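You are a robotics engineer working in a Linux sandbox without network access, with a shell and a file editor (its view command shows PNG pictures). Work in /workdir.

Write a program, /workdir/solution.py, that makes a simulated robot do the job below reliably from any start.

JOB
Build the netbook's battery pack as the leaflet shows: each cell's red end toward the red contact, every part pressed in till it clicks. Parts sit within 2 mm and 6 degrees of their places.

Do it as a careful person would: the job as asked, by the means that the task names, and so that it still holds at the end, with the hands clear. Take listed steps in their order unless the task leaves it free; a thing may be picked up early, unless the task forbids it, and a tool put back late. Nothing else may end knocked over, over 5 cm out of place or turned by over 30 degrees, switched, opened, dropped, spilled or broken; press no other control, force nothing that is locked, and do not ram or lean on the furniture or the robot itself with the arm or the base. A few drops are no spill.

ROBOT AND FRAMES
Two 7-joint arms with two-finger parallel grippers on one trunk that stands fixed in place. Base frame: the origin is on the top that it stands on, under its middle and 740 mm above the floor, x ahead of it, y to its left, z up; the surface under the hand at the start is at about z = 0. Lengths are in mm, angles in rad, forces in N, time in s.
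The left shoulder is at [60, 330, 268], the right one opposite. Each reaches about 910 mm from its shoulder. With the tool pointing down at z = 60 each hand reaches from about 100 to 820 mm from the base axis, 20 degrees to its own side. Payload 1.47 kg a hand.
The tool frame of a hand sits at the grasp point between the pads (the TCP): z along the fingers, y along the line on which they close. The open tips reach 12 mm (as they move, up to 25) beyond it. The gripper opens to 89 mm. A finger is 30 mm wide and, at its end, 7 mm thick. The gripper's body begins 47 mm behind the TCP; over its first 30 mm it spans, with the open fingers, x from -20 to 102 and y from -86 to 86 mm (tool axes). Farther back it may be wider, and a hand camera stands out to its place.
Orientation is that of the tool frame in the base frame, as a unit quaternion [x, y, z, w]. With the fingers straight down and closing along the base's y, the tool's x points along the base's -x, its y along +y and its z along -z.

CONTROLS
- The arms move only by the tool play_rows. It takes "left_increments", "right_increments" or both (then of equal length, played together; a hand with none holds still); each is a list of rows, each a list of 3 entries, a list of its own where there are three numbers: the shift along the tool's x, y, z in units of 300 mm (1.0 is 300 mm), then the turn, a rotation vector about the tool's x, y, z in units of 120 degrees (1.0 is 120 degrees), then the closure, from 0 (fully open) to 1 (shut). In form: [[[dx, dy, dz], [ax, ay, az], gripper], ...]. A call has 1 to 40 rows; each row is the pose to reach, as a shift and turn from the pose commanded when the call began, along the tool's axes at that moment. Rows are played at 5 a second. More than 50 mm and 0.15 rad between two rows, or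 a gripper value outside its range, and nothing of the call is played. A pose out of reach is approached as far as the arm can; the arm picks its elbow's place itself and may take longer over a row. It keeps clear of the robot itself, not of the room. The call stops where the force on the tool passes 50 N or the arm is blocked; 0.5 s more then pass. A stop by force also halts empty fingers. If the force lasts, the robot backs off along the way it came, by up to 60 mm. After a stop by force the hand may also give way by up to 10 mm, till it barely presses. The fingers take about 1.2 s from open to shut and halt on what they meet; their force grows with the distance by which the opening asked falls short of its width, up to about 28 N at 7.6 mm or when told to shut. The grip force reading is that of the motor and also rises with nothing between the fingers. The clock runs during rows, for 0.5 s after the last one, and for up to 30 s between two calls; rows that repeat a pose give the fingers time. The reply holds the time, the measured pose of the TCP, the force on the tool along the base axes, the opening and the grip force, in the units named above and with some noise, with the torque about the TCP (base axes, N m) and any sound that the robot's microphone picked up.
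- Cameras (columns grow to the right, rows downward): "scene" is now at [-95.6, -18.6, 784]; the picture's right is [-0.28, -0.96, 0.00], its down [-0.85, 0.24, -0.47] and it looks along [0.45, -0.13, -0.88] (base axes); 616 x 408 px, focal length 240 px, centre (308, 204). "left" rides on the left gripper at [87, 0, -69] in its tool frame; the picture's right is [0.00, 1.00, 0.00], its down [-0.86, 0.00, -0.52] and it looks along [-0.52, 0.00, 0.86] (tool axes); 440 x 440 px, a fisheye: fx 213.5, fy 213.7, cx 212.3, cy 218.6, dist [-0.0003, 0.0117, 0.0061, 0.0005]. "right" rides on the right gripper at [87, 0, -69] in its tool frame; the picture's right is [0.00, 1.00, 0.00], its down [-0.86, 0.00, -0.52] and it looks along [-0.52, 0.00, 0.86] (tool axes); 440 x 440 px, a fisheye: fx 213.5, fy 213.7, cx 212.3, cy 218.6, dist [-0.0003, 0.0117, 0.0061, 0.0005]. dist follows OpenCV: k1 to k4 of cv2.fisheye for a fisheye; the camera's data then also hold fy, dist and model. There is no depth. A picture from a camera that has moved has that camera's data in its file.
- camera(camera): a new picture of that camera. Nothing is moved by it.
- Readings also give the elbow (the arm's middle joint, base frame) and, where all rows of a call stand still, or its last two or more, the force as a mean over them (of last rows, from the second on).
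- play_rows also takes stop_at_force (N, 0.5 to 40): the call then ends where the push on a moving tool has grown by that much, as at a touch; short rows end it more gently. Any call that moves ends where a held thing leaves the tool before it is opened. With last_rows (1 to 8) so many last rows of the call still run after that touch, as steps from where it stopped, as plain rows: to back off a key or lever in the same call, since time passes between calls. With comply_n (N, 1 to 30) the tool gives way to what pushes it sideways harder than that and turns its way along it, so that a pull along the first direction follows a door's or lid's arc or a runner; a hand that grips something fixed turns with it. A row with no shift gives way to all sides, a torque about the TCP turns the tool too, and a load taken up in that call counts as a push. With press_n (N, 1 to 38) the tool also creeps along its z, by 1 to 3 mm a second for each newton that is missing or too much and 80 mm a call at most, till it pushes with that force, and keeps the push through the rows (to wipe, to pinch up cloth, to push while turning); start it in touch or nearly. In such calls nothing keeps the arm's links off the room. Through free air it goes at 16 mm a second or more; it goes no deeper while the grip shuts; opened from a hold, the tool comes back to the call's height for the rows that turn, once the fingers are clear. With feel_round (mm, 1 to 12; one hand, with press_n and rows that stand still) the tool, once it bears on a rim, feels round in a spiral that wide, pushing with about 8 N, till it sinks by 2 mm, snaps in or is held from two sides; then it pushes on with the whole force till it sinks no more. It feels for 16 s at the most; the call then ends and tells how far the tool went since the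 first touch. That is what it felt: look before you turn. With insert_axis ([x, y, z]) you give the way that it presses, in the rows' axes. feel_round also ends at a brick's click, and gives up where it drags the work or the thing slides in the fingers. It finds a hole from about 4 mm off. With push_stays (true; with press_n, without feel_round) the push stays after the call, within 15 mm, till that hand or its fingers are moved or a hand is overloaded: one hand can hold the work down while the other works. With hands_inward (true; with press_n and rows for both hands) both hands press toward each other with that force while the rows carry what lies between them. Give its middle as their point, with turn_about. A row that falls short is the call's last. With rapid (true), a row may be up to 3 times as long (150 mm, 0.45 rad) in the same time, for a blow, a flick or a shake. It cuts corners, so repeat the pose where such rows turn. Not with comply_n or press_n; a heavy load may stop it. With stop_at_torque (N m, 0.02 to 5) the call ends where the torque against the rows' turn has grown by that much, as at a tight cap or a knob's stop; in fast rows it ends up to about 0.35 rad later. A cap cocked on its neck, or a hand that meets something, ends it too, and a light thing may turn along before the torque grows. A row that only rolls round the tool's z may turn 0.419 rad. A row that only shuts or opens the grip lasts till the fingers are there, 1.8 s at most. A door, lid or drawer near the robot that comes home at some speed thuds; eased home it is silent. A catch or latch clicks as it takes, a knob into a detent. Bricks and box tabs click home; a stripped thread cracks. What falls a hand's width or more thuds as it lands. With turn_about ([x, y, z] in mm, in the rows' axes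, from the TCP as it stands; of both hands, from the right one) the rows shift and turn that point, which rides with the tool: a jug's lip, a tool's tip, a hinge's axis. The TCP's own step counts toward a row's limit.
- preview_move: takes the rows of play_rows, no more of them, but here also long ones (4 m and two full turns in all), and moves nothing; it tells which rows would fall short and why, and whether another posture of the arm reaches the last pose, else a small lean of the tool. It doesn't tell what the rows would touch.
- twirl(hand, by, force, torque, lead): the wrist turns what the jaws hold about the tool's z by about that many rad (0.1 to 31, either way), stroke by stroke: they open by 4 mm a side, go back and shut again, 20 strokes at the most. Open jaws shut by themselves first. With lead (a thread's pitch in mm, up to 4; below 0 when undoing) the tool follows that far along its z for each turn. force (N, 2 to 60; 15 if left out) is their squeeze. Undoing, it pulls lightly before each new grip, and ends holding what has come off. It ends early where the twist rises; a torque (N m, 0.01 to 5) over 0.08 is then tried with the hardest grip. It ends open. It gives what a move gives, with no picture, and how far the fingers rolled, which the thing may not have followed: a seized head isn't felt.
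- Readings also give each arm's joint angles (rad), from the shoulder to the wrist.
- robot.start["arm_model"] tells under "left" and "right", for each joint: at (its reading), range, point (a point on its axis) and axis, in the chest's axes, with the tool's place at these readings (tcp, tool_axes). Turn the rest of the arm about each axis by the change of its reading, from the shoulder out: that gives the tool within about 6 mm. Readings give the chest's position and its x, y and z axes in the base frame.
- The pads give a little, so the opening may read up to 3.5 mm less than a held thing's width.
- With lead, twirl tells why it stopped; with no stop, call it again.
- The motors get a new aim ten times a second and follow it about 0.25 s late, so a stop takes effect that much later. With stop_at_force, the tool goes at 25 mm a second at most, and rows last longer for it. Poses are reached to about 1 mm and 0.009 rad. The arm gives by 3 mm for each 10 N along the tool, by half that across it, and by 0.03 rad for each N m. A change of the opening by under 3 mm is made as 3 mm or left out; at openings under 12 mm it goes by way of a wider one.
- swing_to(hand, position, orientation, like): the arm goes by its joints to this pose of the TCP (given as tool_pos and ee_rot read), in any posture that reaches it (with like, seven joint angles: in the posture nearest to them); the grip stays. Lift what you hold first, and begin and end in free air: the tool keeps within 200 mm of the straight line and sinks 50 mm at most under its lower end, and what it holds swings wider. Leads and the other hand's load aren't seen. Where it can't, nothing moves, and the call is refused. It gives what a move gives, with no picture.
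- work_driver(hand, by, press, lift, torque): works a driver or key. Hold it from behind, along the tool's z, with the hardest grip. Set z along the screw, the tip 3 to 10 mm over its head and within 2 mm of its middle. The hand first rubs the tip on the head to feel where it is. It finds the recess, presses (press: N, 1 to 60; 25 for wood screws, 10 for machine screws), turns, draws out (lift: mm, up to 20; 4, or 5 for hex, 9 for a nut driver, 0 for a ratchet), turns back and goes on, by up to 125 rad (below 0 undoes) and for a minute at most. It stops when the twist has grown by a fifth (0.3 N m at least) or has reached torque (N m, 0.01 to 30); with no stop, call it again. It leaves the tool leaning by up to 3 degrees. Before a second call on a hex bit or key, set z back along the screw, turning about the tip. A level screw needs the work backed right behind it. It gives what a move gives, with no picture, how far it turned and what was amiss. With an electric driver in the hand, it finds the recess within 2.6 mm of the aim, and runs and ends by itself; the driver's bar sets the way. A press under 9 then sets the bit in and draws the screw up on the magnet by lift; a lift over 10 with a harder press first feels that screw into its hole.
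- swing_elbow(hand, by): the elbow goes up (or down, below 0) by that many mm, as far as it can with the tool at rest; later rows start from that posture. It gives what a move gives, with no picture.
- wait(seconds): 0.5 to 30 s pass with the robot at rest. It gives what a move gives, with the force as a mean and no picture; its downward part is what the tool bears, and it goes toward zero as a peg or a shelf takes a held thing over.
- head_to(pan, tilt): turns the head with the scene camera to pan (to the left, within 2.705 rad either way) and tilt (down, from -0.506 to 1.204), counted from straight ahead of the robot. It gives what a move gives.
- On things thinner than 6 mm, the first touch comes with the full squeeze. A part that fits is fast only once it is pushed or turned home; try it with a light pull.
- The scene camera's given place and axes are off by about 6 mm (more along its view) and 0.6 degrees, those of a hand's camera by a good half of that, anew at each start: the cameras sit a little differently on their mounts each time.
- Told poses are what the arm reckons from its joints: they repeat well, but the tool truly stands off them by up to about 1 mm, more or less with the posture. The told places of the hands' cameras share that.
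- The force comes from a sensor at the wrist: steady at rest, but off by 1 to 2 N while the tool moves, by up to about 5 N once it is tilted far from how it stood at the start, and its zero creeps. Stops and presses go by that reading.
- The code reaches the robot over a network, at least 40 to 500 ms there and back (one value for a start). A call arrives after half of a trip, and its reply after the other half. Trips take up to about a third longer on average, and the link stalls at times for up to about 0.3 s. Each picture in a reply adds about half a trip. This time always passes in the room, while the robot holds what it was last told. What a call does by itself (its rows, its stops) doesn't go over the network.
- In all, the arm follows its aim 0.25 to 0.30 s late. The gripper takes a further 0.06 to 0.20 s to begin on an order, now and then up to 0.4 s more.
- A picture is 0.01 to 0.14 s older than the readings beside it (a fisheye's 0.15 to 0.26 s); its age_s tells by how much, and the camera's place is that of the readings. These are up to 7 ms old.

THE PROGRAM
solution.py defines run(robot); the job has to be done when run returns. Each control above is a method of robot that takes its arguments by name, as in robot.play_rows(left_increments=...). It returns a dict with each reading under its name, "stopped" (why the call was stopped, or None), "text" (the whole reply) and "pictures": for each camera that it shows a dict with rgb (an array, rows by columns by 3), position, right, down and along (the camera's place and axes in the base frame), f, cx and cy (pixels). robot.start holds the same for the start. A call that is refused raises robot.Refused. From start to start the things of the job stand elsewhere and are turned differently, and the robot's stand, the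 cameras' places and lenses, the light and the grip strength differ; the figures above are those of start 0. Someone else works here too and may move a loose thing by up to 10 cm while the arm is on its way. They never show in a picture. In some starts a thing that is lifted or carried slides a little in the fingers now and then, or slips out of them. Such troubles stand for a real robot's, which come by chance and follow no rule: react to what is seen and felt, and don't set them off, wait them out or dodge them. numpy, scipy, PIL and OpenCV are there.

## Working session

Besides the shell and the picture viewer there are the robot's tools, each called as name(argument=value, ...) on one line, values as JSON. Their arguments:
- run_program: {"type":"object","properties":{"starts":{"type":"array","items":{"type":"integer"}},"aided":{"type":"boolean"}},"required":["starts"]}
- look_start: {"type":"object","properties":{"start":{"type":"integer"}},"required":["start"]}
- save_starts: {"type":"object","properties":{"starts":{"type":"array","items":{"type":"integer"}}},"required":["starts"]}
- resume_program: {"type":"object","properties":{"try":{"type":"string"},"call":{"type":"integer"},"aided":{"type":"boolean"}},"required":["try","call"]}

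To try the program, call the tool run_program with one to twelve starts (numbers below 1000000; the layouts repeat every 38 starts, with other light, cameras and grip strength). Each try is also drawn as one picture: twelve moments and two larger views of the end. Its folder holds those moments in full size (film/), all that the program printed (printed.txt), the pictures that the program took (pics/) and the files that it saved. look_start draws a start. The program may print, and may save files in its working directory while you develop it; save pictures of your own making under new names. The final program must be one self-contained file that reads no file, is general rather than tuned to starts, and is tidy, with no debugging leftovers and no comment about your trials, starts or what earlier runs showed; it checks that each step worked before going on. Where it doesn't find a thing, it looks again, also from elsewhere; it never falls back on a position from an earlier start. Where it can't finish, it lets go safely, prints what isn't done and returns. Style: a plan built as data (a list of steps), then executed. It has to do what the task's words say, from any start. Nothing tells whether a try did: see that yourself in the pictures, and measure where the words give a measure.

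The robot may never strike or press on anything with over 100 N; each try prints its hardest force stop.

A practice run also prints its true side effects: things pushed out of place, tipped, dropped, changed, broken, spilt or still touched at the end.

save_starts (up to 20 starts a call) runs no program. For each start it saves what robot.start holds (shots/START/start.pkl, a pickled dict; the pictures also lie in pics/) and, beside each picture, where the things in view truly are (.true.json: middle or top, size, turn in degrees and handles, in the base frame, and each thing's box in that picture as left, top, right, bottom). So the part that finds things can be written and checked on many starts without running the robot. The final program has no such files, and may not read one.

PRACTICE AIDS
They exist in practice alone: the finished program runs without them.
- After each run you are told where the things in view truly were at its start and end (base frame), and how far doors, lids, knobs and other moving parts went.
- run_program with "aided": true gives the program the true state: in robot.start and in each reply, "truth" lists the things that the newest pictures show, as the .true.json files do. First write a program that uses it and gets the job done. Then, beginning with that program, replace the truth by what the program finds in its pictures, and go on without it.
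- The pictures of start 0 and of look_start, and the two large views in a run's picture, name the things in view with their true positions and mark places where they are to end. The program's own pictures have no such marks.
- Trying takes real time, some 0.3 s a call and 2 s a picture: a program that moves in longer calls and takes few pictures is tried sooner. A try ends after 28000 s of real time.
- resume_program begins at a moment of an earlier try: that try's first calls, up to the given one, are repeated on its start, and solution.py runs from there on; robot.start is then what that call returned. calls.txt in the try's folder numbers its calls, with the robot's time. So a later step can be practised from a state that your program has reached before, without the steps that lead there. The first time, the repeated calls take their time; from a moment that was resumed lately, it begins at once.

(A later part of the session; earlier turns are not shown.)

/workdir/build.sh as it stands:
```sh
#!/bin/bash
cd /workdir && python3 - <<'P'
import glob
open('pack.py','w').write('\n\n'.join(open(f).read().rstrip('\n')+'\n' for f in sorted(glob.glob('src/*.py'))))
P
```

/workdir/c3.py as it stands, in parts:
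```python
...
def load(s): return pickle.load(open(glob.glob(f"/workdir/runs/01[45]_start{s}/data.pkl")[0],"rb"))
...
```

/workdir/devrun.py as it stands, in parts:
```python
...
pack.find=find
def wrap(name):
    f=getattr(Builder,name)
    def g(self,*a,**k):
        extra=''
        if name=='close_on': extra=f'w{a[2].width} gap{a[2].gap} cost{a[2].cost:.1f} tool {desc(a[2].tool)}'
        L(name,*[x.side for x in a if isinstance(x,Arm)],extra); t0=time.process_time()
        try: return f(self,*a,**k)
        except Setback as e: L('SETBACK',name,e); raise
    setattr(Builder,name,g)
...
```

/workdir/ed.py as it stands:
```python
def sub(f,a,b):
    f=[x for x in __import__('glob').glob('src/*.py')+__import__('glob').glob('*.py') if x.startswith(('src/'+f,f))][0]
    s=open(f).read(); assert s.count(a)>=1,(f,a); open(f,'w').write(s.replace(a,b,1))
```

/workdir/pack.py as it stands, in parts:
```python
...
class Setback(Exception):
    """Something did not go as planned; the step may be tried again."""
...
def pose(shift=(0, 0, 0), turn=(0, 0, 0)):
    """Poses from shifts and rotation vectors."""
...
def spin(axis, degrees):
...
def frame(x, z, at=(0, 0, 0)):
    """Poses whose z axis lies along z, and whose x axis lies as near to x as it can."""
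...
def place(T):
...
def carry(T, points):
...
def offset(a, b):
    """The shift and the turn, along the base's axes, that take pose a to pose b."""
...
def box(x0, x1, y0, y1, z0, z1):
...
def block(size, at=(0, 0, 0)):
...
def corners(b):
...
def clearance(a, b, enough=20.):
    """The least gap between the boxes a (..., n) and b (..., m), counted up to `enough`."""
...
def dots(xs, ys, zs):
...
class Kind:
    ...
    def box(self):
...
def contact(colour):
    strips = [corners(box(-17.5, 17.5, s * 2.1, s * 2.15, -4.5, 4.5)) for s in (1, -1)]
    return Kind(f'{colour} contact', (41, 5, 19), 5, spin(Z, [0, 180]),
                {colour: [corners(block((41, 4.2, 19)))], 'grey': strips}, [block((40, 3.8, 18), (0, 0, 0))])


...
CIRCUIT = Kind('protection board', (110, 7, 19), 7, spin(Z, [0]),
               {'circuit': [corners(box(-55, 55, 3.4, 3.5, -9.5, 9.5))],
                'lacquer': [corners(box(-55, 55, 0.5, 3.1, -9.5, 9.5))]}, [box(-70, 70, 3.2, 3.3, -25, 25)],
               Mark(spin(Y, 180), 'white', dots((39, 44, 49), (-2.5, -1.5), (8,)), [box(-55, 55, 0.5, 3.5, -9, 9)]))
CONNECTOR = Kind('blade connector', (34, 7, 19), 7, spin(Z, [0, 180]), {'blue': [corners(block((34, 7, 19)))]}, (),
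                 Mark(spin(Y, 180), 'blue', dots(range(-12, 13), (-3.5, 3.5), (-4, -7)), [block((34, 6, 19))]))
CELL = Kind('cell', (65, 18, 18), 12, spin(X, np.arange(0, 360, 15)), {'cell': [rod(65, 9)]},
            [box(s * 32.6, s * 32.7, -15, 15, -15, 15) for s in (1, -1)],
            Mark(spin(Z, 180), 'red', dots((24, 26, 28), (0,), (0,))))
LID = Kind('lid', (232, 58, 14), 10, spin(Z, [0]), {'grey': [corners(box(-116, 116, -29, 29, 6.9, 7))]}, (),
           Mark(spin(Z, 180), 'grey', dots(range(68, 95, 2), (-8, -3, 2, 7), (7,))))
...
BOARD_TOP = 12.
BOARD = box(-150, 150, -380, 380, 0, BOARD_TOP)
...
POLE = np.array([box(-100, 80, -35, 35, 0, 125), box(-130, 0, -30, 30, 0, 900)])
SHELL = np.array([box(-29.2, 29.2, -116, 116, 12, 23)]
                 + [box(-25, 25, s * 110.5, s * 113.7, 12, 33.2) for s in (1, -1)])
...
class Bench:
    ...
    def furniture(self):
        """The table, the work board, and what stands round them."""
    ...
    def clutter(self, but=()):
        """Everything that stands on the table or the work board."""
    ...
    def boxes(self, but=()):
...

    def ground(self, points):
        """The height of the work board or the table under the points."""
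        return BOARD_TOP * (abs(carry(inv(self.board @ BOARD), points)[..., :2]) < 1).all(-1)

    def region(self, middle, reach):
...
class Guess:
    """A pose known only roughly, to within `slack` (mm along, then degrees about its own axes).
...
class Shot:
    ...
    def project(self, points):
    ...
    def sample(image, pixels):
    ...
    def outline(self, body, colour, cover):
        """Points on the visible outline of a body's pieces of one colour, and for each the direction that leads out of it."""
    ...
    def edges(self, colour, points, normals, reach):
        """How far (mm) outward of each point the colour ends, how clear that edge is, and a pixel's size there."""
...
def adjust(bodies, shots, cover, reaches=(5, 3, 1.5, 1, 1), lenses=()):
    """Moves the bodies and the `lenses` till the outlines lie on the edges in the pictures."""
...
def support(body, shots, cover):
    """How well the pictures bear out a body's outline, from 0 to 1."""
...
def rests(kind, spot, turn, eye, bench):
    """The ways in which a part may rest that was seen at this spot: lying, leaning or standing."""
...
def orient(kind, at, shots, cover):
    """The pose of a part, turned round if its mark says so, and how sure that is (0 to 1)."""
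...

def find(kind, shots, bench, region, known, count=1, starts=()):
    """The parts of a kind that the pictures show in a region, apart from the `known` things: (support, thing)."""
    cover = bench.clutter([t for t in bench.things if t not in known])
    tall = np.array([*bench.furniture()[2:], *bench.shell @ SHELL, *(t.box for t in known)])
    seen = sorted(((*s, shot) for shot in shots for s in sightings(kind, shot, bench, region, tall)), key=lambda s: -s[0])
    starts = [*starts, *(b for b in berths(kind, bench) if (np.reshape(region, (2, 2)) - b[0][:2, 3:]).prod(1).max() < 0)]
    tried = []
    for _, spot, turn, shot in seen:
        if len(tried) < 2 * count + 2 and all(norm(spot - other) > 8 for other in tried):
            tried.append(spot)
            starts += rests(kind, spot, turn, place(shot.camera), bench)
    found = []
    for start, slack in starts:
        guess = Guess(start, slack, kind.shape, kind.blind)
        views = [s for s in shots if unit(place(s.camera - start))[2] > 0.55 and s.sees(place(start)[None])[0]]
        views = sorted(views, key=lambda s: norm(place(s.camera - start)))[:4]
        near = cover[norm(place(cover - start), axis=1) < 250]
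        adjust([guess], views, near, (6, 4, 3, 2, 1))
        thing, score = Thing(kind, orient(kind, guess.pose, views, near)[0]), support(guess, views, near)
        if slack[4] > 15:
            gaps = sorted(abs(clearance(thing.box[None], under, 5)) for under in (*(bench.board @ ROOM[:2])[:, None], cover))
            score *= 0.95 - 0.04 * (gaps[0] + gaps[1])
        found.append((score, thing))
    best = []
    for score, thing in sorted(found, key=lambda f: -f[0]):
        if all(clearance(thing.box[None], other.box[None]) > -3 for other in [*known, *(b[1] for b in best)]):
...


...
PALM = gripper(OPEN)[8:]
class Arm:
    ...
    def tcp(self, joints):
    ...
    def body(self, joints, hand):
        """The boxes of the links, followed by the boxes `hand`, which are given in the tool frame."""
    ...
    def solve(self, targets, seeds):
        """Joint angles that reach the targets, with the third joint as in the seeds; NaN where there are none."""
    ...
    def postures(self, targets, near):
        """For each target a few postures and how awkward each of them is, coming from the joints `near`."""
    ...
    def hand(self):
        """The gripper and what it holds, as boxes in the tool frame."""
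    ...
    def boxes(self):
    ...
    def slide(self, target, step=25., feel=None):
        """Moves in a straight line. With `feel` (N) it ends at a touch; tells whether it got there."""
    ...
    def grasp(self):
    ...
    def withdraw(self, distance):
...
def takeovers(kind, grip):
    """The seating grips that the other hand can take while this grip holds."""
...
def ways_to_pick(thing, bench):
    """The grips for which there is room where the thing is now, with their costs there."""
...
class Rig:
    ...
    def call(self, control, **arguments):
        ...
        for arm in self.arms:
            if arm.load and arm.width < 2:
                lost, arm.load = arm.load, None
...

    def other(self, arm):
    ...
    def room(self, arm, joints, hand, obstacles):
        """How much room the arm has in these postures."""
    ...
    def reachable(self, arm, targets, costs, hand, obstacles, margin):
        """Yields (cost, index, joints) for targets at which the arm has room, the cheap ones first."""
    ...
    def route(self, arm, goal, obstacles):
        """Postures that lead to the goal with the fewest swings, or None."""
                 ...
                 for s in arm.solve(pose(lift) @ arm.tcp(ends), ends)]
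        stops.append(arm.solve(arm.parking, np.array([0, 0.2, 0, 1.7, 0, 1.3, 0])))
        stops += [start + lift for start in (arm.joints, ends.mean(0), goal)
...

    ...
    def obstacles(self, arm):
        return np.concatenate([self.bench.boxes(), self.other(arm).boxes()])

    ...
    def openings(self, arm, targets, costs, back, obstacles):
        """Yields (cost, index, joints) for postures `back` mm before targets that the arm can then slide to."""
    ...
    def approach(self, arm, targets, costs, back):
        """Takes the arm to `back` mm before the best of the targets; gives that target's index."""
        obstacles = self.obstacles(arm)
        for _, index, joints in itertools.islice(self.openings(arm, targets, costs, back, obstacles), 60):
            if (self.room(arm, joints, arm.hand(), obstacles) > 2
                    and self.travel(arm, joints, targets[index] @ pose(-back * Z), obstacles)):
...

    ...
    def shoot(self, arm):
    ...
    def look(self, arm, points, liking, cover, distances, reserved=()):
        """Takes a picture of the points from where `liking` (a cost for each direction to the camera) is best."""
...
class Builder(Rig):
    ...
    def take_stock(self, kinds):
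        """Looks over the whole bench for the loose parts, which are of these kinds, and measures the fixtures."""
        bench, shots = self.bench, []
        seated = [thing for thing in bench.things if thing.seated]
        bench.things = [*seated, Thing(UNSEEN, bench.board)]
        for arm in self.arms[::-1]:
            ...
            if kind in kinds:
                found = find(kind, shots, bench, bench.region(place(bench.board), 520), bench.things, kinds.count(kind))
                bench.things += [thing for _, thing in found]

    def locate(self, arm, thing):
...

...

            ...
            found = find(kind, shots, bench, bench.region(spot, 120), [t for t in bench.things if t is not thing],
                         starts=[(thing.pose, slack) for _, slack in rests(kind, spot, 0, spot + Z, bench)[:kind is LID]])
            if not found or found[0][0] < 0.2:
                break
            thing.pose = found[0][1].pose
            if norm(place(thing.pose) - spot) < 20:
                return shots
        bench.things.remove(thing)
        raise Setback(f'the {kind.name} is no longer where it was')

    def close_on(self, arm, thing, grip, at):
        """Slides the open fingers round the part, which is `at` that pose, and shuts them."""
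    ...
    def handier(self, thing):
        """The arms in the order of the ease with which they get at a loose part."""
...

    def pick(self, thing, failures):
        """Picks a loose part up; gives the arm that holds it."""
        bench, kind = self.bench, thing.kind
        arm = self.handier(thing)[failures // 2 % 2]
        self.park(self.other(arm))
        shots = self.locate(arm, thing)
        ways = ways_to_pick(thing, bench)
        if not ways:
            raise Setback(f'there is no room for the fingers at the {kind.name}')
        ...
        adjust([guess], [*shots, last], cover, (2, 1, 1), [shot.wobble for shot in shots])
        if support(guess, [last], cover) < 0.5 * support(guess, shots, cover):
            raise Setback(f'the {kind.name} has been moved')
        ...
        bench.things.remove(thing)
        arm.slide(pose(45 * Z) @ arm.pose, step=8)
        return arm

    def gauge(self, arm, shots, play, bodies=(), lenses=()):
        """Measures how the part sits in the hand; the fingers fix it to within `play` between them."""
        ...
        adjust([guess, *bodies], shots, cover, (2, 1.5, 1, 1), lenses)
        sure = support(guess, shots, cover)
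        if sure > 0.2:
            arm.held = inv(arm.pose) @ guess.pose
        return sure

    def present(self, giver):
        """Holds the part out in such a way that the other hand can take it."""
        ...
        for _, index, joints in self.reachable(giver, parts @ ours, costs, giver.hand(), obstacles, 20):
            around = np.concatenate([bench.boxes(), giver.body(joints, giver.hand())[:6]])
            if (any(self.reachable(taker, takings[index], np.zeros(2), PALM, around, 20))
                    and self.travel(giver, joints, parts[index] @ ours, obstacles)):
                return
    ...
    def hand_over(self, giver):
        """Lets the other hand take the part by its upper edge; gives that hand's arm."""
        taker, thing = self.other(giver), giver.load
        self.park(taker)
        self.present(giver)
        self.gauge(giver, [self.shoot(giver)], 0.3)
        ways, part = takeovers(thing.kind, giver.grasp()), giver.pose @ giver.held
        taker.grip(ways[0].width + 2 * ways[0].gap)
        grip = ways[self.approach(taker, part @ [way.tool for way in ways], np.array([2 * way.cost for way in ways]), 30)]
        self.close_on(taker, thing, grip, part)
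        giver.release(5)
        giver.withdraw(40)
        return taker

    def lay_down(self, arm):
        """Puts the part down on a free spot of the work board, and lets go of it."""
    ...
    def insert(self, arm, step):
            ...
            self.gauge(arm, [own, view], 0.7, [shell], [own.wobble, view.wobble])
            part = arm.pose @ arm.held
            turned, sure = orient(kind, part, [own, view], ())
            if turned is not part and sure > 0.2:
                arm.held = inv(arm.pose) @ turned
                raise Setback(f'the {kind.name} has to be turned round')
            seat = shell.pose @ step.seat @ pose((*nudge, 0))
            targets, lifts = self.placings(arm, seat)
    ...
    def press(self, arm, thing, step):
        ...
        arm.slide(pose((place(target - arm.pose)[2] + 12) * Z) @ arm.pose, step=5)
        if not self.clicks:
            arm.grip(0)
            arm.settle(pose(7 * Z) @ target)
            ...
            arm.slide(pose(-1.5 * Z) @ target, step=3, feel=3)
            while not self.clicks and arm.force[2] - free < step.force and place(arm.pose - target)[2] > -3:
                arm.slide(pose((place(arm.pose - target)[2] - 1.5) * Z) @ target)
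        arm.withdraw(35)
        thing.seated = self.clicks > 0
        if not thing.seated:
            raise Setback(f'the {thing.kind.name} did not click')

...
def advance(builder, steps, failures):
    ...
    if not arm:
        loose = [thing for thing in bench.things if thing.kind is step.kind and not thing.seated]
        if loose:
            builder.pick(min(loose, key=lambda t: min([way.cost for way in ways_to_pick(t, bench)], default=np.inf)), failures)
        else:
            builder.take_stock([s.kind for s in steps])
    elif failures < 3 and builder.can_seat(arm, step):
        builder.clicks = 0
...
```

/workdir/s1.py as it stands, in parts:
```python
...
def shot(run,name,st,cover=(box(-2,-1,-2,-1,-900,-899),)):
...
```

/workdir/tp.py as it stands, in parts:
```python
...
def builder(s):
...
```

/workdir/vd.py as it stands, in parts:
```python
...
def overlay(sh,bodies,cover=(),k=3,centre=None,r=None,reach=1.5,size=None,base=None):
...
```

View /tmp/a.png

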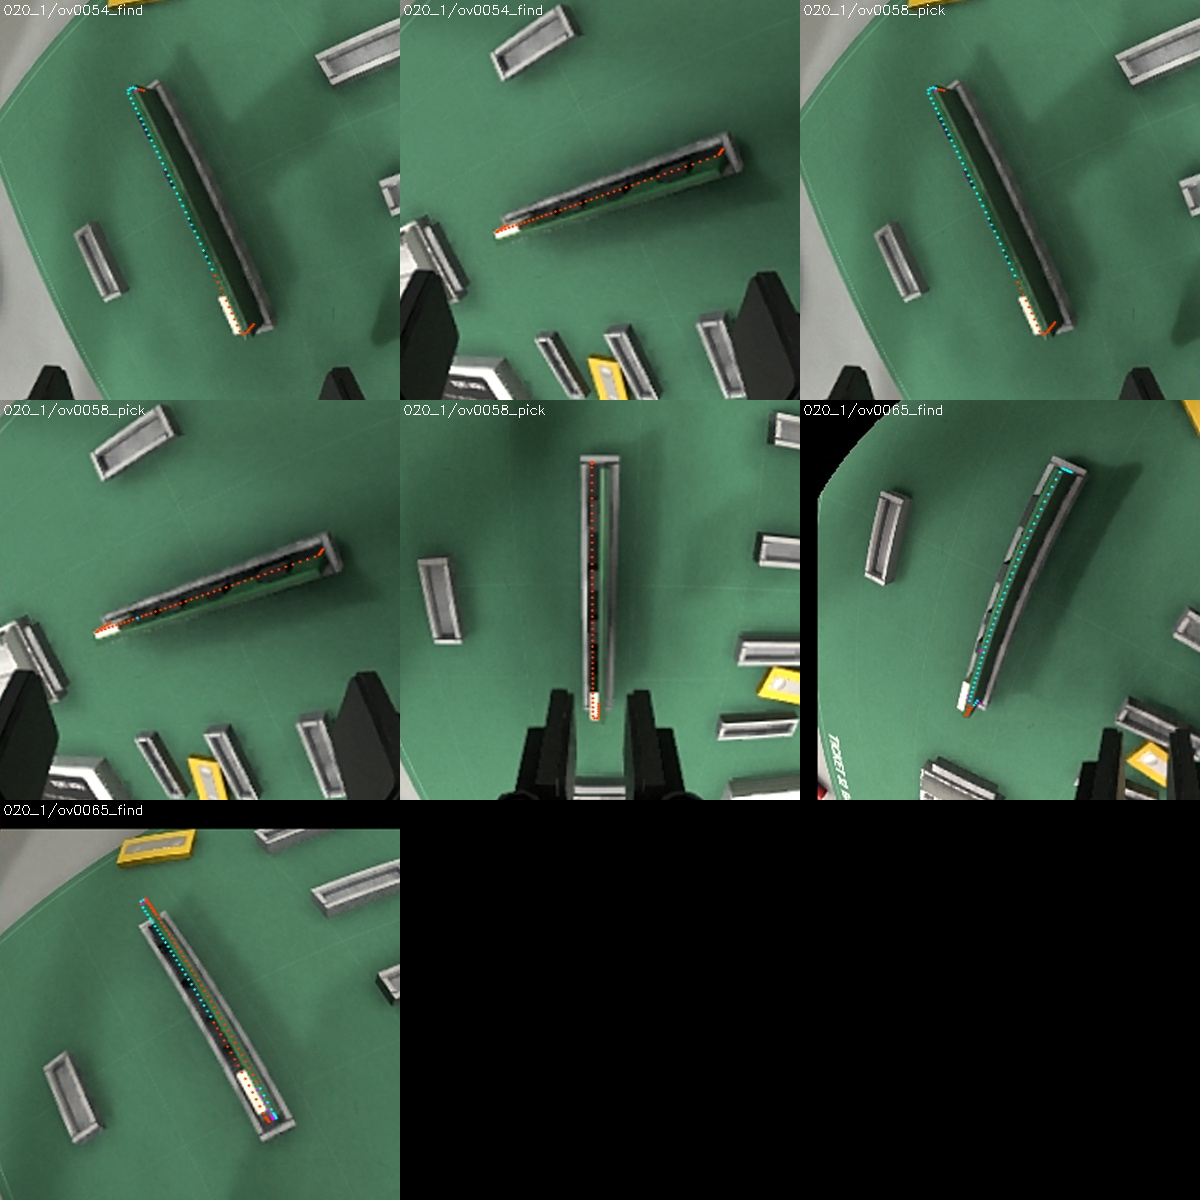

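```bash
cd /workdir && ls runs/020_start1/pics | grep png | sed -n 18,26p | tr '\n' ' '; cat > s11.py <<'E'
from s1 import *
run='runs/020_start1'; st=pickle.load(open(run+'/state58.pkl','rb'))
names=[f.split('/')[-1][:-4] for f in sorted(glob.glob(run+'/pics/*.png'))][17:23]; print(names)
S=[shot(run,n,st) for n in names]
T=frame(-Y,Z,(325,250,24.5))
g=Guess(T,(3,3,3,.01,.01,.01),{'white':[corners(box(36,52,-3.5,0,8.9,9))]}); adjust([g],S,(),(3,2,1,1)); print(offset(np.eye(4),inv(T)@g.pose))
ims=[]
for s in S:
    P,N=s.outline(g,'white',()); miss,clear,_=s.edges('white',P,N,1.5); L=carry(inv(g.pose),P); print([round(float(np.median(miss[q])),2) for q in (L[:,1]>-.1,L[:,1]<-3.4,L[:,0]>51.9,L[:,0]<36.1)],support(g,[s],()))
    ims.append(overlay(s,[g],(),centre=carry(T,np.array([40,0,5.])),r=35,size=400))
cv2.imwrite('/tmp/a.png',np.vstack([np.hstack(ims[:3]),np.hstack(ims[3:6])])[...,::-1])
E
python3 s11.py
```

```text
066_left.png 069_left.png 074_left.png 078_left.png 082_left.png 087_left.png 092_right.png 095_right.png 100_right.png ['066_left', '069_left', '074_left', '078_left', '082_left', '087_left']
[-0.15 -0.78  1.29  0.   -0.    0.  ]
[-0.25, -0.01, -0.42, 0.13] 0.7055579349107297
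[0.36, -0.29, 0.05, -0.14] 0.6272639263719788
[-0.22, 0.12, -0.01, -0.01] 0.643720573853935
[0.43, -0.7, -0.0, -0.1] 0.5307446986436016
[-0.26, 0.03, -0.06, -0.13] 0.6796530480084528
[0.03, 0.22, 0.09, -0.02] 0.6375011259277312
```

View /tmp/a.png

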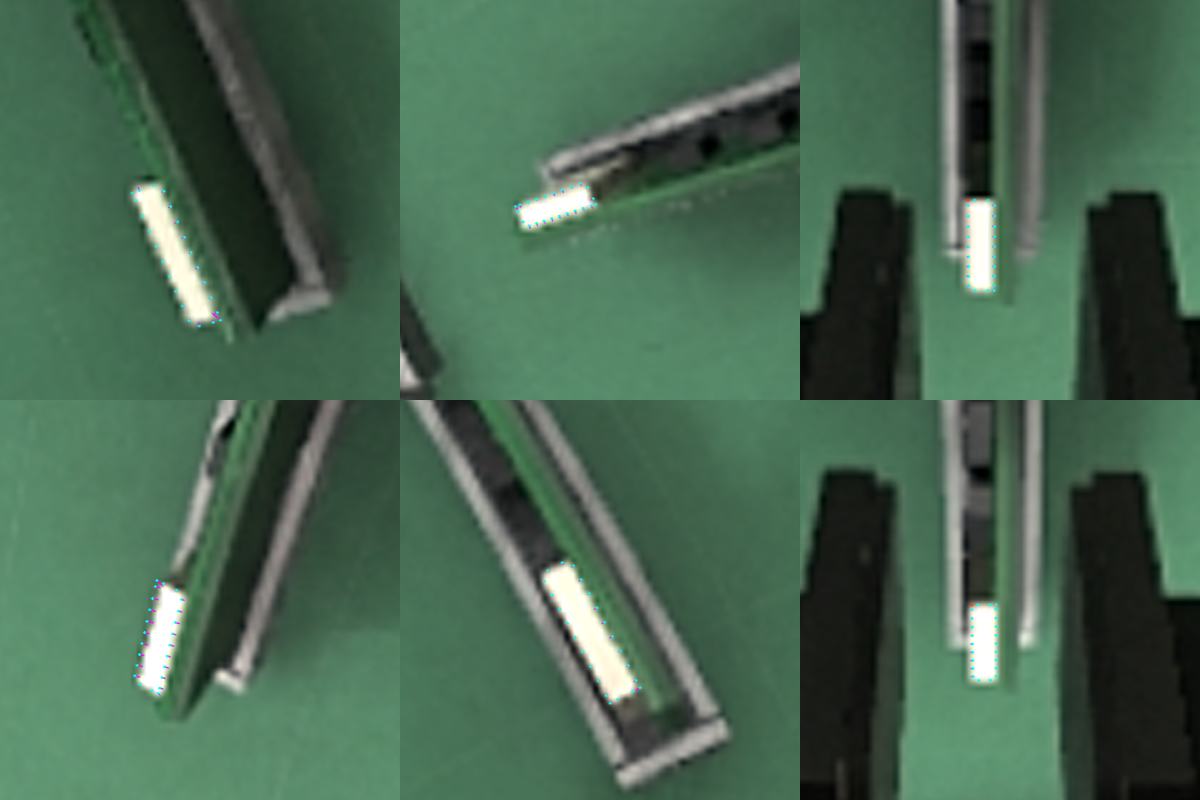

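```bash
cd /workdir && grep -v "rows" runs/020_start3/log.txt | sed -n '/#6[0-9] /p;/#7[0-2] /p' | cut -c1-170 | head -24; ls runs/020_start3/state*
```

```text
#64 134s ===== protection board cpu 69
#64 134s hand_over left 
#64 134s present left 
#65 136s    swing l [417.0, 216.0, 153.0] q[0.3, -0.2, -0.0, 2.5, -0.0, 0.9, 0.6] dq0.01 w18.7 
#66 139s    swing l [296.0, 55.0, 146.0] q[0.6, 0.3, 0.0, 2.0, 0.4, 1.5, -1.1] dq0.02 w18.7 
#68 140s   gauge sup [0.72] moved [0.1, -0.6, 0.0, 0.1, -0.3, 0.4] err[-1.0, -0.4, -0.5] true yaw-90.0 tilt45
#69 142s SETBACK hand_over the right hand cannot get there
#69 142s back_off 
#69 142s ===== protection board cpu 80
#69 142s hand_over left 
#69 142s present left 
#70 153s    swing l [296.0, 55.0, 147.0] q[0.6, 0.3, 0.0, 2.0, 0.4, 1.5, -1.1] dq0.02 w18.7 
#72 154s   gauge sup [0.77] moved [0.6, 0.3, -0.0, 0.2, -0.0, 0.5] err[-0.7, -1.0, -0.2] true yaw-90.0 tilt45
runs/020_start3/state0.pkl
runs/020_start3/state109.pkl
runs/020_start3/state132.pkl
runs/020_start3/state150.pkl
runs/020_start3/state162.pkl
runs/020_start3/state223.pkl
runs/020_start3/state240.pkl
runs/020_start3/state251.pkl
runs/020_start3/state283.pkl
runs/020_start3/state303.pkl
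runs/020_start3/state330.pkl
runs/020_start3/state338.pkl
runs/020_start3/state345.pkl
runs/020_start3/state367.pkl
runs/020_start3/state394.pkl
runs/020_start3/state407.pkl
runs/020_start3/state416.pkl
runs/020_start3/state48.pkl
runs/020_start3/state64.pkl
runs/020_start3/state69.pkl
runs/020_start3/state73.pkl
runs/020_start3/state77.pkl
runs/020_start3/state81.pkl
runs/020_start3/state99.pkl
```

```bash
cd /workdir && cat > o6.py <<'E'
from off import *
b=load('runs/020_start3/state69.pkl'); g,t=b.arms
ways,part=takeovers(g.load.kind,g.grasp()),g.pose@g.held; T=part@[w.tool for w in ways]; costs=np.array([2*w.cost for w in ways]); ob=b.obstacles(t)
print(len(ways),[round(w.tool[0,3]) for w in ways],g.held,part)
print(clearance(T[:,None]@PALM,ob,20))
J,c=t.postures(T,t.joints); print(c.min(1))
for cost,i,j in b.openings(t,T,costs,30,ob): print(i,j,b.room(t,j,t.hand(),ob),b.route(t,j,ob) is not None)
i=c.min(1).argmin(); j=J[i,c[i].argmin()]; print(j,t.limits.T,t.solve(T[i]@pose(-30*Z),j),b.room(t,j,PALM,ob))
E
export OMP_NUM_THREADS=1 OPENBLAS_NUM_THREADS=1; python3 o6.py
```

```text
32 [6, 6, 4, 4, 2, 2, 0, 0, -2, -2, -4, -4, -6, -6, -8, -8, -10, -10, -12, -12, -14, -14, -16, -16, -18, -18, -20, -20, -22, -22, -24, -24] [[  1.    -0.01  -0.   -39.3 ]
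 [  0.    -0.     1.     0.02]
 [ -0.01  -1.    -0.    23.63]
 [  0.     0.     0.     1.  ]] [[  0.     0.71  -0.71 279.18]
 [ -1.     0.01   0.    94.56]
 [  0.01   0.71   0.71 129.52]
 [  0.     0.     0.     1.  ]]
[ 9.66  9.66  9.66  9.66  9.66  9.66  9.66  9.66  9.66  9.66  9.66  9.66  9.66  9.66  9.66  9.66  9.66  9.66  9.66  9.66  9.66  9.66 10.   10.   10.35 10.35 10.7  10.7  11.05 11.05 11.41 11.41]
[0.6  1.92 0.6  1.93 0.6  1.93 0.6  1.94 0.6  1.94 0.6  1.95 0.6  1.95 0.59 1.96 0.59 1.97 0.59 1.97 0.59 1.98 0.59 1.98 0.59 1.99 0.59 2.   0.59 2.   0.59 2.01]
6 [ 1.48  0.04  0.    2.31 -0.99  1.    0.56] 12.297333203578962 False
8 [ 1.48  0.05  0.    2.3  -0.99  1.01  0.56] 12.649448599877863 False
4 [ 1.48  0.04  0.    2.31 -0.99  1.    0.56] 11.945217813839573 False
10 [ 1.48  0.05  0.    2.29 -0.99  1.01  0.56] 13.373771058808618 False
2 [ 1.48  0.03  0.    2.32 -0.99  1.    0.56] 11.593102430603915 False
12 [ 1.48  0.06  0.    2.29 -0.99  1.01  0.55] 15.373690698526001 False
14 [ 1.49  0.07  0.    2.28 -0.99  1.01  0.55] 16.973544829620806 False
16 [ 1.49  0.07  0.    2.27 -0.99  1.01  0.55] 17.73952487243443 False
0 [ 1.48  0.02  0.    2.33 -0.99  1.    0.56] 11.240987053815031 False
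18 [ 1.49  0.08  0.    2.26 -0.99  1.01  0.55] 18.501594382673943 False
7 [ 1.48  0.04  0.    2.31 -0.99  1.   -2.58] 12.296956311031412 False
20 [ 1.49  0.08  0.    2.26 -0.99  1.01  0.55] 19.259644471118065 False
5 [ 1.48  0.04  0.    2.31 -0.99  1.   -2.58] 11.944837875739514 False
9 [ 1.48  0.05  0.    2.3  -0.99  1.01 -2.59] 12.649074739817504 False
3 [ 1.48  0.03  0.    2.32 -0.99  1.   -2.58] 11.592719433997319 False
11 [ 1.48  0.05  0.    2.29 -0.99  1.01 -2.59] 13.371691069210861 False
13 [ 1.48  0.06  0.    2.29 -0.99  1.01 -2.59] 15.371627576234598 False
24 [ 1.49  0.1   0.    2.24 -0.98  1.01  0.55] 17.455191348383096 False
22 [ 1.49  0.09  0.    2.25 -0.98  1.01  0.55] 19.412188712160628 False
15 [ 1.48  0.07  0.    2.28 -0.99  1.01 -2.59] 17.055409517605455 False
17 [ 1.49  0.07  0.    2.27 -0.99  1.01 -2.59] 17.82094557625598 False
1 [ 1.48  0.02  0.    2.33 -0.99  1.   -2.58] 11.240600985866012 False
26 [ 1.49  0.1   0.    2.23 -0.98  1.02  0.55] 15.498551722108004 False
19 [ 1.49  0.08  0.    2.26 -0.99  1.01 -2.59] 18.582567640309037 False
21 [ 1.49  0.08  0.    2.26 -0.99  1.01 -2.59] 19.34016685890083 False
28 [ 1.49  0.11  0.    2.23 -0.98  1.02  0.55] 13.542272278405903 False
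25 [ 1.49  0.1   0.    2.24 -0.98  1.01 -2.59] 17.33883526567689 False
23 [ 1.49  0.09  0.    2.25 -0.98  1.01 -2.59] 19.295822655530344 False
30 [ 1.49  0.11  0.    2.22 -0.98  1.02  0.55] 11.586355587777376 False
27 [ 1.49  0.1   0.    2.23 -0.98  1.02 -2.59] 15.382206042014644 False
29 [ 1.49  0.11  0.    2.23 -0.98  1.02 -2.6 ] 13.42593743128424 False
31 [ 1.49  0.11  0.    2.22 -0.98  1.02 -2.6 ] 11.470032005679883 False
[ 1.43  0.16  0.    2.23 -1.04  0.96  0.57] [[-3.05 -2.02 -3.05 -0.05 -3.05 -1.66 -3.05]
 [ 3.05  2.06  3.05  3.16  3.05  3.11  3.05]] [ 1.49  0.11  0.    2.22 -0.98  1.02  0.55] 11.288790239011462
```

```bash
cd /workdir && python3 - <<'E'
from ed import sub
# things
sub('20',"[block((40, 3.8, 18), (0, 0, 0))])","[block((40, 3.8, 18))])")
sub('20','''               {'circuit': [corners(box(-55, 55, 3.4, 3.5, -9.5, 9.5))],
                'lacquer': [corners(box(-55, 55, 0.5, 3.1, -9.5, 9.5))]}, [box(-70, 70, 3.2, 3.3, -25, 25)],''',
'''               {'circuit': [corners(box(-55, 55, 3.4, 3.5, -9.5, 9.5))],
                'lacquer': [corners(box(-55, 55, 0.5, 3.1, -9.5, 9.5))],
                'white': [corners(box(36, 52, -3.5, 0, 9.7, 9.8))]},
               [box(-70, 70, 3.2, 3.3, -25, 10.5), box(33, 55, -6, 3, 9.6, 9.65)],''')
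sub('20','''    def ground(self, points):
        """The height of the work board or the table under the points."""
        return BOARD_TOP * (abs(carry(inv(self.board @ BOARD), points)[..., :2]) < 1).all(-1)
''','''    def loose(self, kind):
        return [thing for thing in self.things if thing.kind is kind and not thing.seated]

    def ground(self, points):
        """The height of the shell, the work board or the table under the points."""
        return np.max([(b[2, 3] + b[2, 2]) * (abs(carry(inv(b), points)[..., :2]) < 1).all(-1)
                       for b in (self.board @ BOARD, self.shell @ SHELL[0])], 0)
''')
sub('20',"SHELL = np.array(","STRAYS = box(-900, 900, -900, 900, 0, 32)     # where a thing may lie that someone has moved\nSHELL = np.array(")
# vision
sub('30','''def find(kind,''','''def sag(at, shot):
    """How far (mm) a contact's metal strip lies below the middle of its face; it is 0.25 mm nearer to the foot."""
    face, steps, middles = 2.1 * np.sign(carry(inv(at), place(shot.camera))[1]), np.arange(-2, 2.01, 0.1), []
    for half, xs, tint in ((9.3, np.arange(-18, 18.1, 0.5), (1, -0.7, 0)),      # the mat has none of this tint
                           (4.35, np.r_[-16.5:-14:0.5, -6:6:0.5, 14.5:17:0.5], (0, 0, 1))):
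        lines = [carry(at, dots(xs, [face], side * (half + steps))).reshape(len(xs), -1, 3) for side in (1, -1)]
        fall = -np.gradient([shot.sample(shot.rgb, shot.project(line)).mean(0) @ tint for line in lines], axis=1)
        fall *= np.sign(fall.sum())
        peak = np.maximum(fall - 0.3 * fall.max(1, keepdims=True), 0) + 1e-9
        middles.append(np.subtract(*(peak @ steps / peak.sum(1))) / 2)
    return middles[0] - middles[1]


def find(kind,''')
sub('30',"    tall = np.array([*bench.furniture()[2:], *bench.shell @ SHELL, *(t.box for t in known)])",
"    tall = np.array([*bench.furniture()[2:], bench.shell @ block((60, 234, 80 if kind is LID else 1)),\n                     *(t.box for t in known)])")
sub('30',"""    starts = [*starts, *(b for b""","""    starts = [*((start, (5, 5, 5, 0.1 if kind is CELL else 10, 10, 10)) for start in starts),
              *(b for b""")
sub('30',"""        if slack[4] > 15:""","""        if min(slack[:3]) > 1:      # nothing has kept it on the ground: it should rest on something""")
# rig
sub('50',"if arm.load and arm.width < 2:","if arm.load and (arm.width < 2 or f'{arm.side} hand): the held thing left' in (reply['stopped'] or '')):")
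sub('50',"""        stops.append(arm.solve(arm.parking""","""        stops += [*arm.solve(arm.tcp(ends) @ pose(-110 * Z), ends), *np.c_[ends[::-1, 0], ends[:, 1:]]]
        stops.append(arm.solve(arm.parking""")
sub('50',"return np.concatenate([self.bench.boxes(), self.other(arm).boxes()])","return np.array([*self.bench.boxes(), *self.other(arm).boxes(), STRAYS])")
sub('50',"""self.openings(arm, targets, costs, back, obstacles), 60):
            if (self.room(arm, joints, arm.hand(), obstacles) > 2""","""self.openings(arm, targets, costs, back, obstacles[:-1]), 60):
            if (self.room(arm, joints, arm.hand(), obstacles[:-1]) > 2""")
# skills
sub('60',"""        seated = [thing for thing in bench.things if thing.seated]
""","""        seated, last = [thing for thing in bench.things if thing.seated], {kind: bench.loose(kind) for kind in kinds}
""")
sub('60',"""bench.things, kinds.count(kind))
""","""bench.things, kinds.count(kind),
                             [thing.pose for thing in last[kind]])
""")
sub('60',"""                         starts=[(thing.pose, slack) for _, slack in rests(kind, spot, 0, spot + Z, bench)[:kind is LID]])
            if not found or found[0][0] < 0.2:
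                break
            thing.pose = found[0][1].pose
            if norm(place(thing.pose) - spot) < 20:
                return shots
        bench.things.remove(thing)
        raise Setback(f'the {kind.name} is no longer where it was')
""","""                         starts=[thing.pose])
            if not found:
                break
            at = found[0][1].pose
            thing.pose = at if kind.mark or at[:3, 2] @ thing.pose[:3, 2] > 0 else at @ spin(Y, 180)
            if norm(place(at) - spot) < 20:
                return shots
        bench.things.remove(thing)
        raise Setback(f'the {kind.name} is no longer where it was')

    def find_top(self, arm, thing):
        \"\"\"Looks squarely at a lying contact to tell its top from its foot: upside down it does not click.\"\"\"
        bench, sags = self.bench, []
        for lean in (0, 0.2, -0.2):
            shot = self.look(arm, corners(thing.box), lambda way: abs(way @ thing.pose[:3, ::2] - (lean, 0)) @ (8, 30),
                             bench.boxes([thing]), (95, 110, 125, 150))
            guess = Guess(thing.pose, (1, 0.1, 1, 0.1, 1, 0.1), thing.kind.shape, thing.kind.blind)
            adjust([guess], [shot], bench.clutter([thing]), (2, 1))
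            sags.append(sag(guess.pose, shot))
            if abs(sum(sags)) > 0.16:
                break
        if sum(sags) < 0:
            thing.pose = thing.pose @ spin(Y, 180)
""")
sub('60',"""        ways = ways_to_pick(thing, bench)
        if not ways:""","""        if not kind.mark and abs(thing.pose[2, 1]) > 0.5:
            self.find_top(arm, thing)
        ways = ways_to_pick(thing, bench)
        if not ways:""")
sub('60',"if support(guess, [last], cover) < 0.5 * support(guess, shots, cover):","if support(guess, [last], cover) < min(0.2, support(guess, shots, cover) - 0.4):")
sub('60',"""        sure = support(guess, shots, cover)
        if sure > 0.2:
            arm.held = inv(arm.pose) @ guess.pose
        return sure
""","""        if support(guess, shots, cover) > 0.2:
            arm.held = inv(arm.pose) @ guess.pose
        part = arm.pose @ arm.held
        turned, sure = orient(kind, part, shots, ())
        if turned is not part and sure > 0.2:
            arm.held = inv(arm.pose) @ turned
            raise Setback(f'the {kind.name} has to be turned round')
""")
sub('60',"""            part = arm.pose @ arm.held
            turned, sure = orient(kind, part, [own, view], ())
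            if turned is not part and sure > 0.2:
                arm.held = inv(arm.pose) @ turned
                raise Setback(f'the {kind.name} has to be turned round')
            seat =""","""            seat =""")
sub('60',"""            around = np.concatenate([bench.boxes(), giver.body(joints, giver.hand())[:6]])
            if (any(self.reachable(taker, takings[index], np.zeros(2), PALM, around, 20))
""","""            around = np.array([*bench.boxes(), *giver.body(joints, giver.hand()), STRAYS])
            ways = self.openings(taker, takings[index], np.zeros(2), 30, around)
            if (any(self.room(taker, way, PALM, around) > 15 and self.route(taker, way, around) for _, _, way in ways)
""")
sub('60',"""        self.present(giver)
        self.gauge(giver, [self.shoot(giver)], 0.3)
        ways, part = takeovers(thing.kind, giver.grasp()), giver.pose @ giver.held
        taker.grip(ways[0].width + 2 * ways[0].gap)
        grip = ways[self.approach(taker, part @ [way.tool for way in ways], np.array([2 * way.cost for way in ways]), 30)]
        self.close_on(taker, thing, grip, part)
""","""        self.present(giver)
        ways = takeovers(thing.kind, giver.grasp())
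        taker.grip(35)
        self.approach(taker, giver.pose @ giver.held @ [way.tool for way in ways], np.array([2 * way.cost for way in ways]), 30)
        shots = [self.shoot(giver), self.shoot(taker)]
        self.gauge(giver, shots, 0.3, (), [shot.wobble for shot in shots])
        part = giver.pose @ giver.held
        grip = min(takeovers(thing.kind, giver.grasp()), key=lambda way: way.cost + 9 * norm(offset(taker.pose, part @ way.tool)[3:]))
        taker.grip(grip.width + 2 * grip.gap)
        self.close_on(taker, thing, grip, part)
""")
sub('60',"""        if not self.clicks:
            arm.grip(0)""","""        strain, depth = np.zeros(3), 0
        if not self.clicks:
            arm.grip(0)""")
sub('60',"""            while not self.clicks and arm.force[2] - free < step.force and place(arm.pose - target)[2] > -3:
                arm.slide(pose((place(arm.pose - target)[2] - 1.5) * Z) @ target)
        arm.withdraw(35)
        thing.seated = self.clicks > 0
        if not thing.seated:
""","""            while not self.clicks and arm.force[2] - free < step.force and depth < 3:
                further = pose(-(place(target - arm.pose)[2] + 1.5) * Z) @ target
                strain += place(further - arm.pose)
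                arm.slide(further)
                depth = place(target - arm.pose)[2]
        arm.slide(pose(35 * Z - strain) @ arm.pose, step=12)
        thing.seated = self.clicks > 0
        if not thing.seated:
            if not thing.kind.mark and depth > -2:
                thing.pose = thing.pose @ spin(Y, 180)      # a contact that is home without a click is upside down
""")
sub('70',"""        loose = [thing for thing in bench.things if thing.kind is step.kind and not thing.seated]
        if loose:
            builder.pick(min(loose, key=lambda t: min([way.cost for way in ways_to_pick(t, bench)], default=np.inf)), failures)
        else:
            builder.take_stock([s.kind for s in steps])
""","""        if failures % 3 == 2 or not bench.loose(step.kind):
            builder.take_stock([s.kind for s in steps])
        builder.pick(step.kind, failures)
""")
sub('60','''    def pick(self, thing, failures):
        """Picks a loose part up; gives the arm that holds it."""
        bench, kind = self.bench, thing.kind
        arm = self.handier(thing)[failures // 2 % 2]''','''    def pick(self, kind, failures):
        """Picks up the loose part of this kind that is easiest to get at."""
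        bench = self.bench
        if not bench.loose(kind):
            raise Setback(f'no {kind.name} is to be seen')
        thing = min(bench.loose(kind), key=lambda t: min([way.cost for way in ways_to_pick(t, bench)], default=np.inf))
        arm = self.handier(thing)[failures // 3 % 2]''')
sub('60',"""        arm.slide(pose(45 * Z) @ arm.pose, step=8)
        return arm
""","""        arm.slide(pose(45 * Z) @ arm.pose, step=8)
""")
sub('60',"""        giver.withdraw(40)
        return taker
""","""        giver.withdraw(40)
""")
sub('60',"; gives that hand's arm.",".")
sub('devrun',"def wrap(name):","""_sag=pack.sag
def sag(at,shot):
    v=_sag(at,shot); L(f'  sag {v:.2f} bottom dir {np.degrees(np.arctan2(*(-np.sign(v)*at[1::-1,2]))):.0f} eye',r(carry(inv(at),place(shot.camera)),0)); return v
pack.sag=sag
def wrap(name):""")
E
./build.sh; cat > s12.py <<'E'
from s9 import *
A={}
for (s,name,T,sh,cover),l in zip(D,lab):
    for x in sh[2:]: A.setdefault(name,[]).append(-l*sag(T,x))
for k,v in A.items(): print(k,np.mean(v).round(2),np.std(v).round(2),np.sort(v)[:4])
E
export OMP_NUM_THREADS=1 OPENBLAS_NUM_THREADS=1; python3 s12.py; python3 o6.py | grep -c True; python3 c10.py
```

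```text
yellow contact 0.24 0.04 [0.16 0.16 0.16 0.17]
red contact 0.21 0.04 [0.14 0.14 0.14 0.14]
black contact 0.25 0.09 [0.15 0.16 0.17 0.17]
0
7  prot 63 red  76/[ 0.8 -1.1  0.7] yell 69 yell none blac 69 cell 86 lid 47/[ -0.1 -26.2   0.9] blad 62 cell 70 cell 63
8  prot 71 red  80 yell 52 yell 70 blad 44 t6 blac 65 cell 72 lid 48/[ -0.4 -26.9   0.6] cell 81 cell 72
10  yell 31 prot 61 red  78 blad 59 blac 68 yell 69 lid 48/[  0.3 -22.4   0.5] cell none cell 69 cell 75
12  red  76 yell 66 prot 61 blac 69 yell 37 blad 69 lid 81 cell 59 cell 65
19  prot 55 red  49 yell 72 yell 75 blac 58 blad 62 lid 80 cell 68 cell 89 cell 72
24  red  76 yell 71 prot 72 yell 71 blac 48 blad 52 lid 44/[-0.7 51.6  0.7] cell 72 cell 58 cell 71
32  yell 74 red  80 blad 67 prot 67 blac 44 yell 73 lid 83 cell 81 cell 70 cell 68
35  red  61 prot 63 yell 56 yell 70 blac 54 blad 45 lid 52/[ -0.5 -21.9   0.1] cell 76 cell 70 cell 69
37  red  67 yell 68/[-0.2 -1.5  0.1] prot 65/[-1.  -0.8  1.1] yell 67 blac 66 lid 70 blad 43/[-1.6 -0.2  0.8] cell 71 cell 74 cell 74
2  red  74 yell 75 prot 60 blac 61 yell 80 blad 46 lid 45/[ -0.3 -22.8   0.2] cell 59 cell 59 cell 61
13  red  55 yell 58 t4 prot 52 t5 blac 67 yell 76 blad 56 lid 52/[ -0.7 -26.5   0.3] cell 69 cell 73 cell 74
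```

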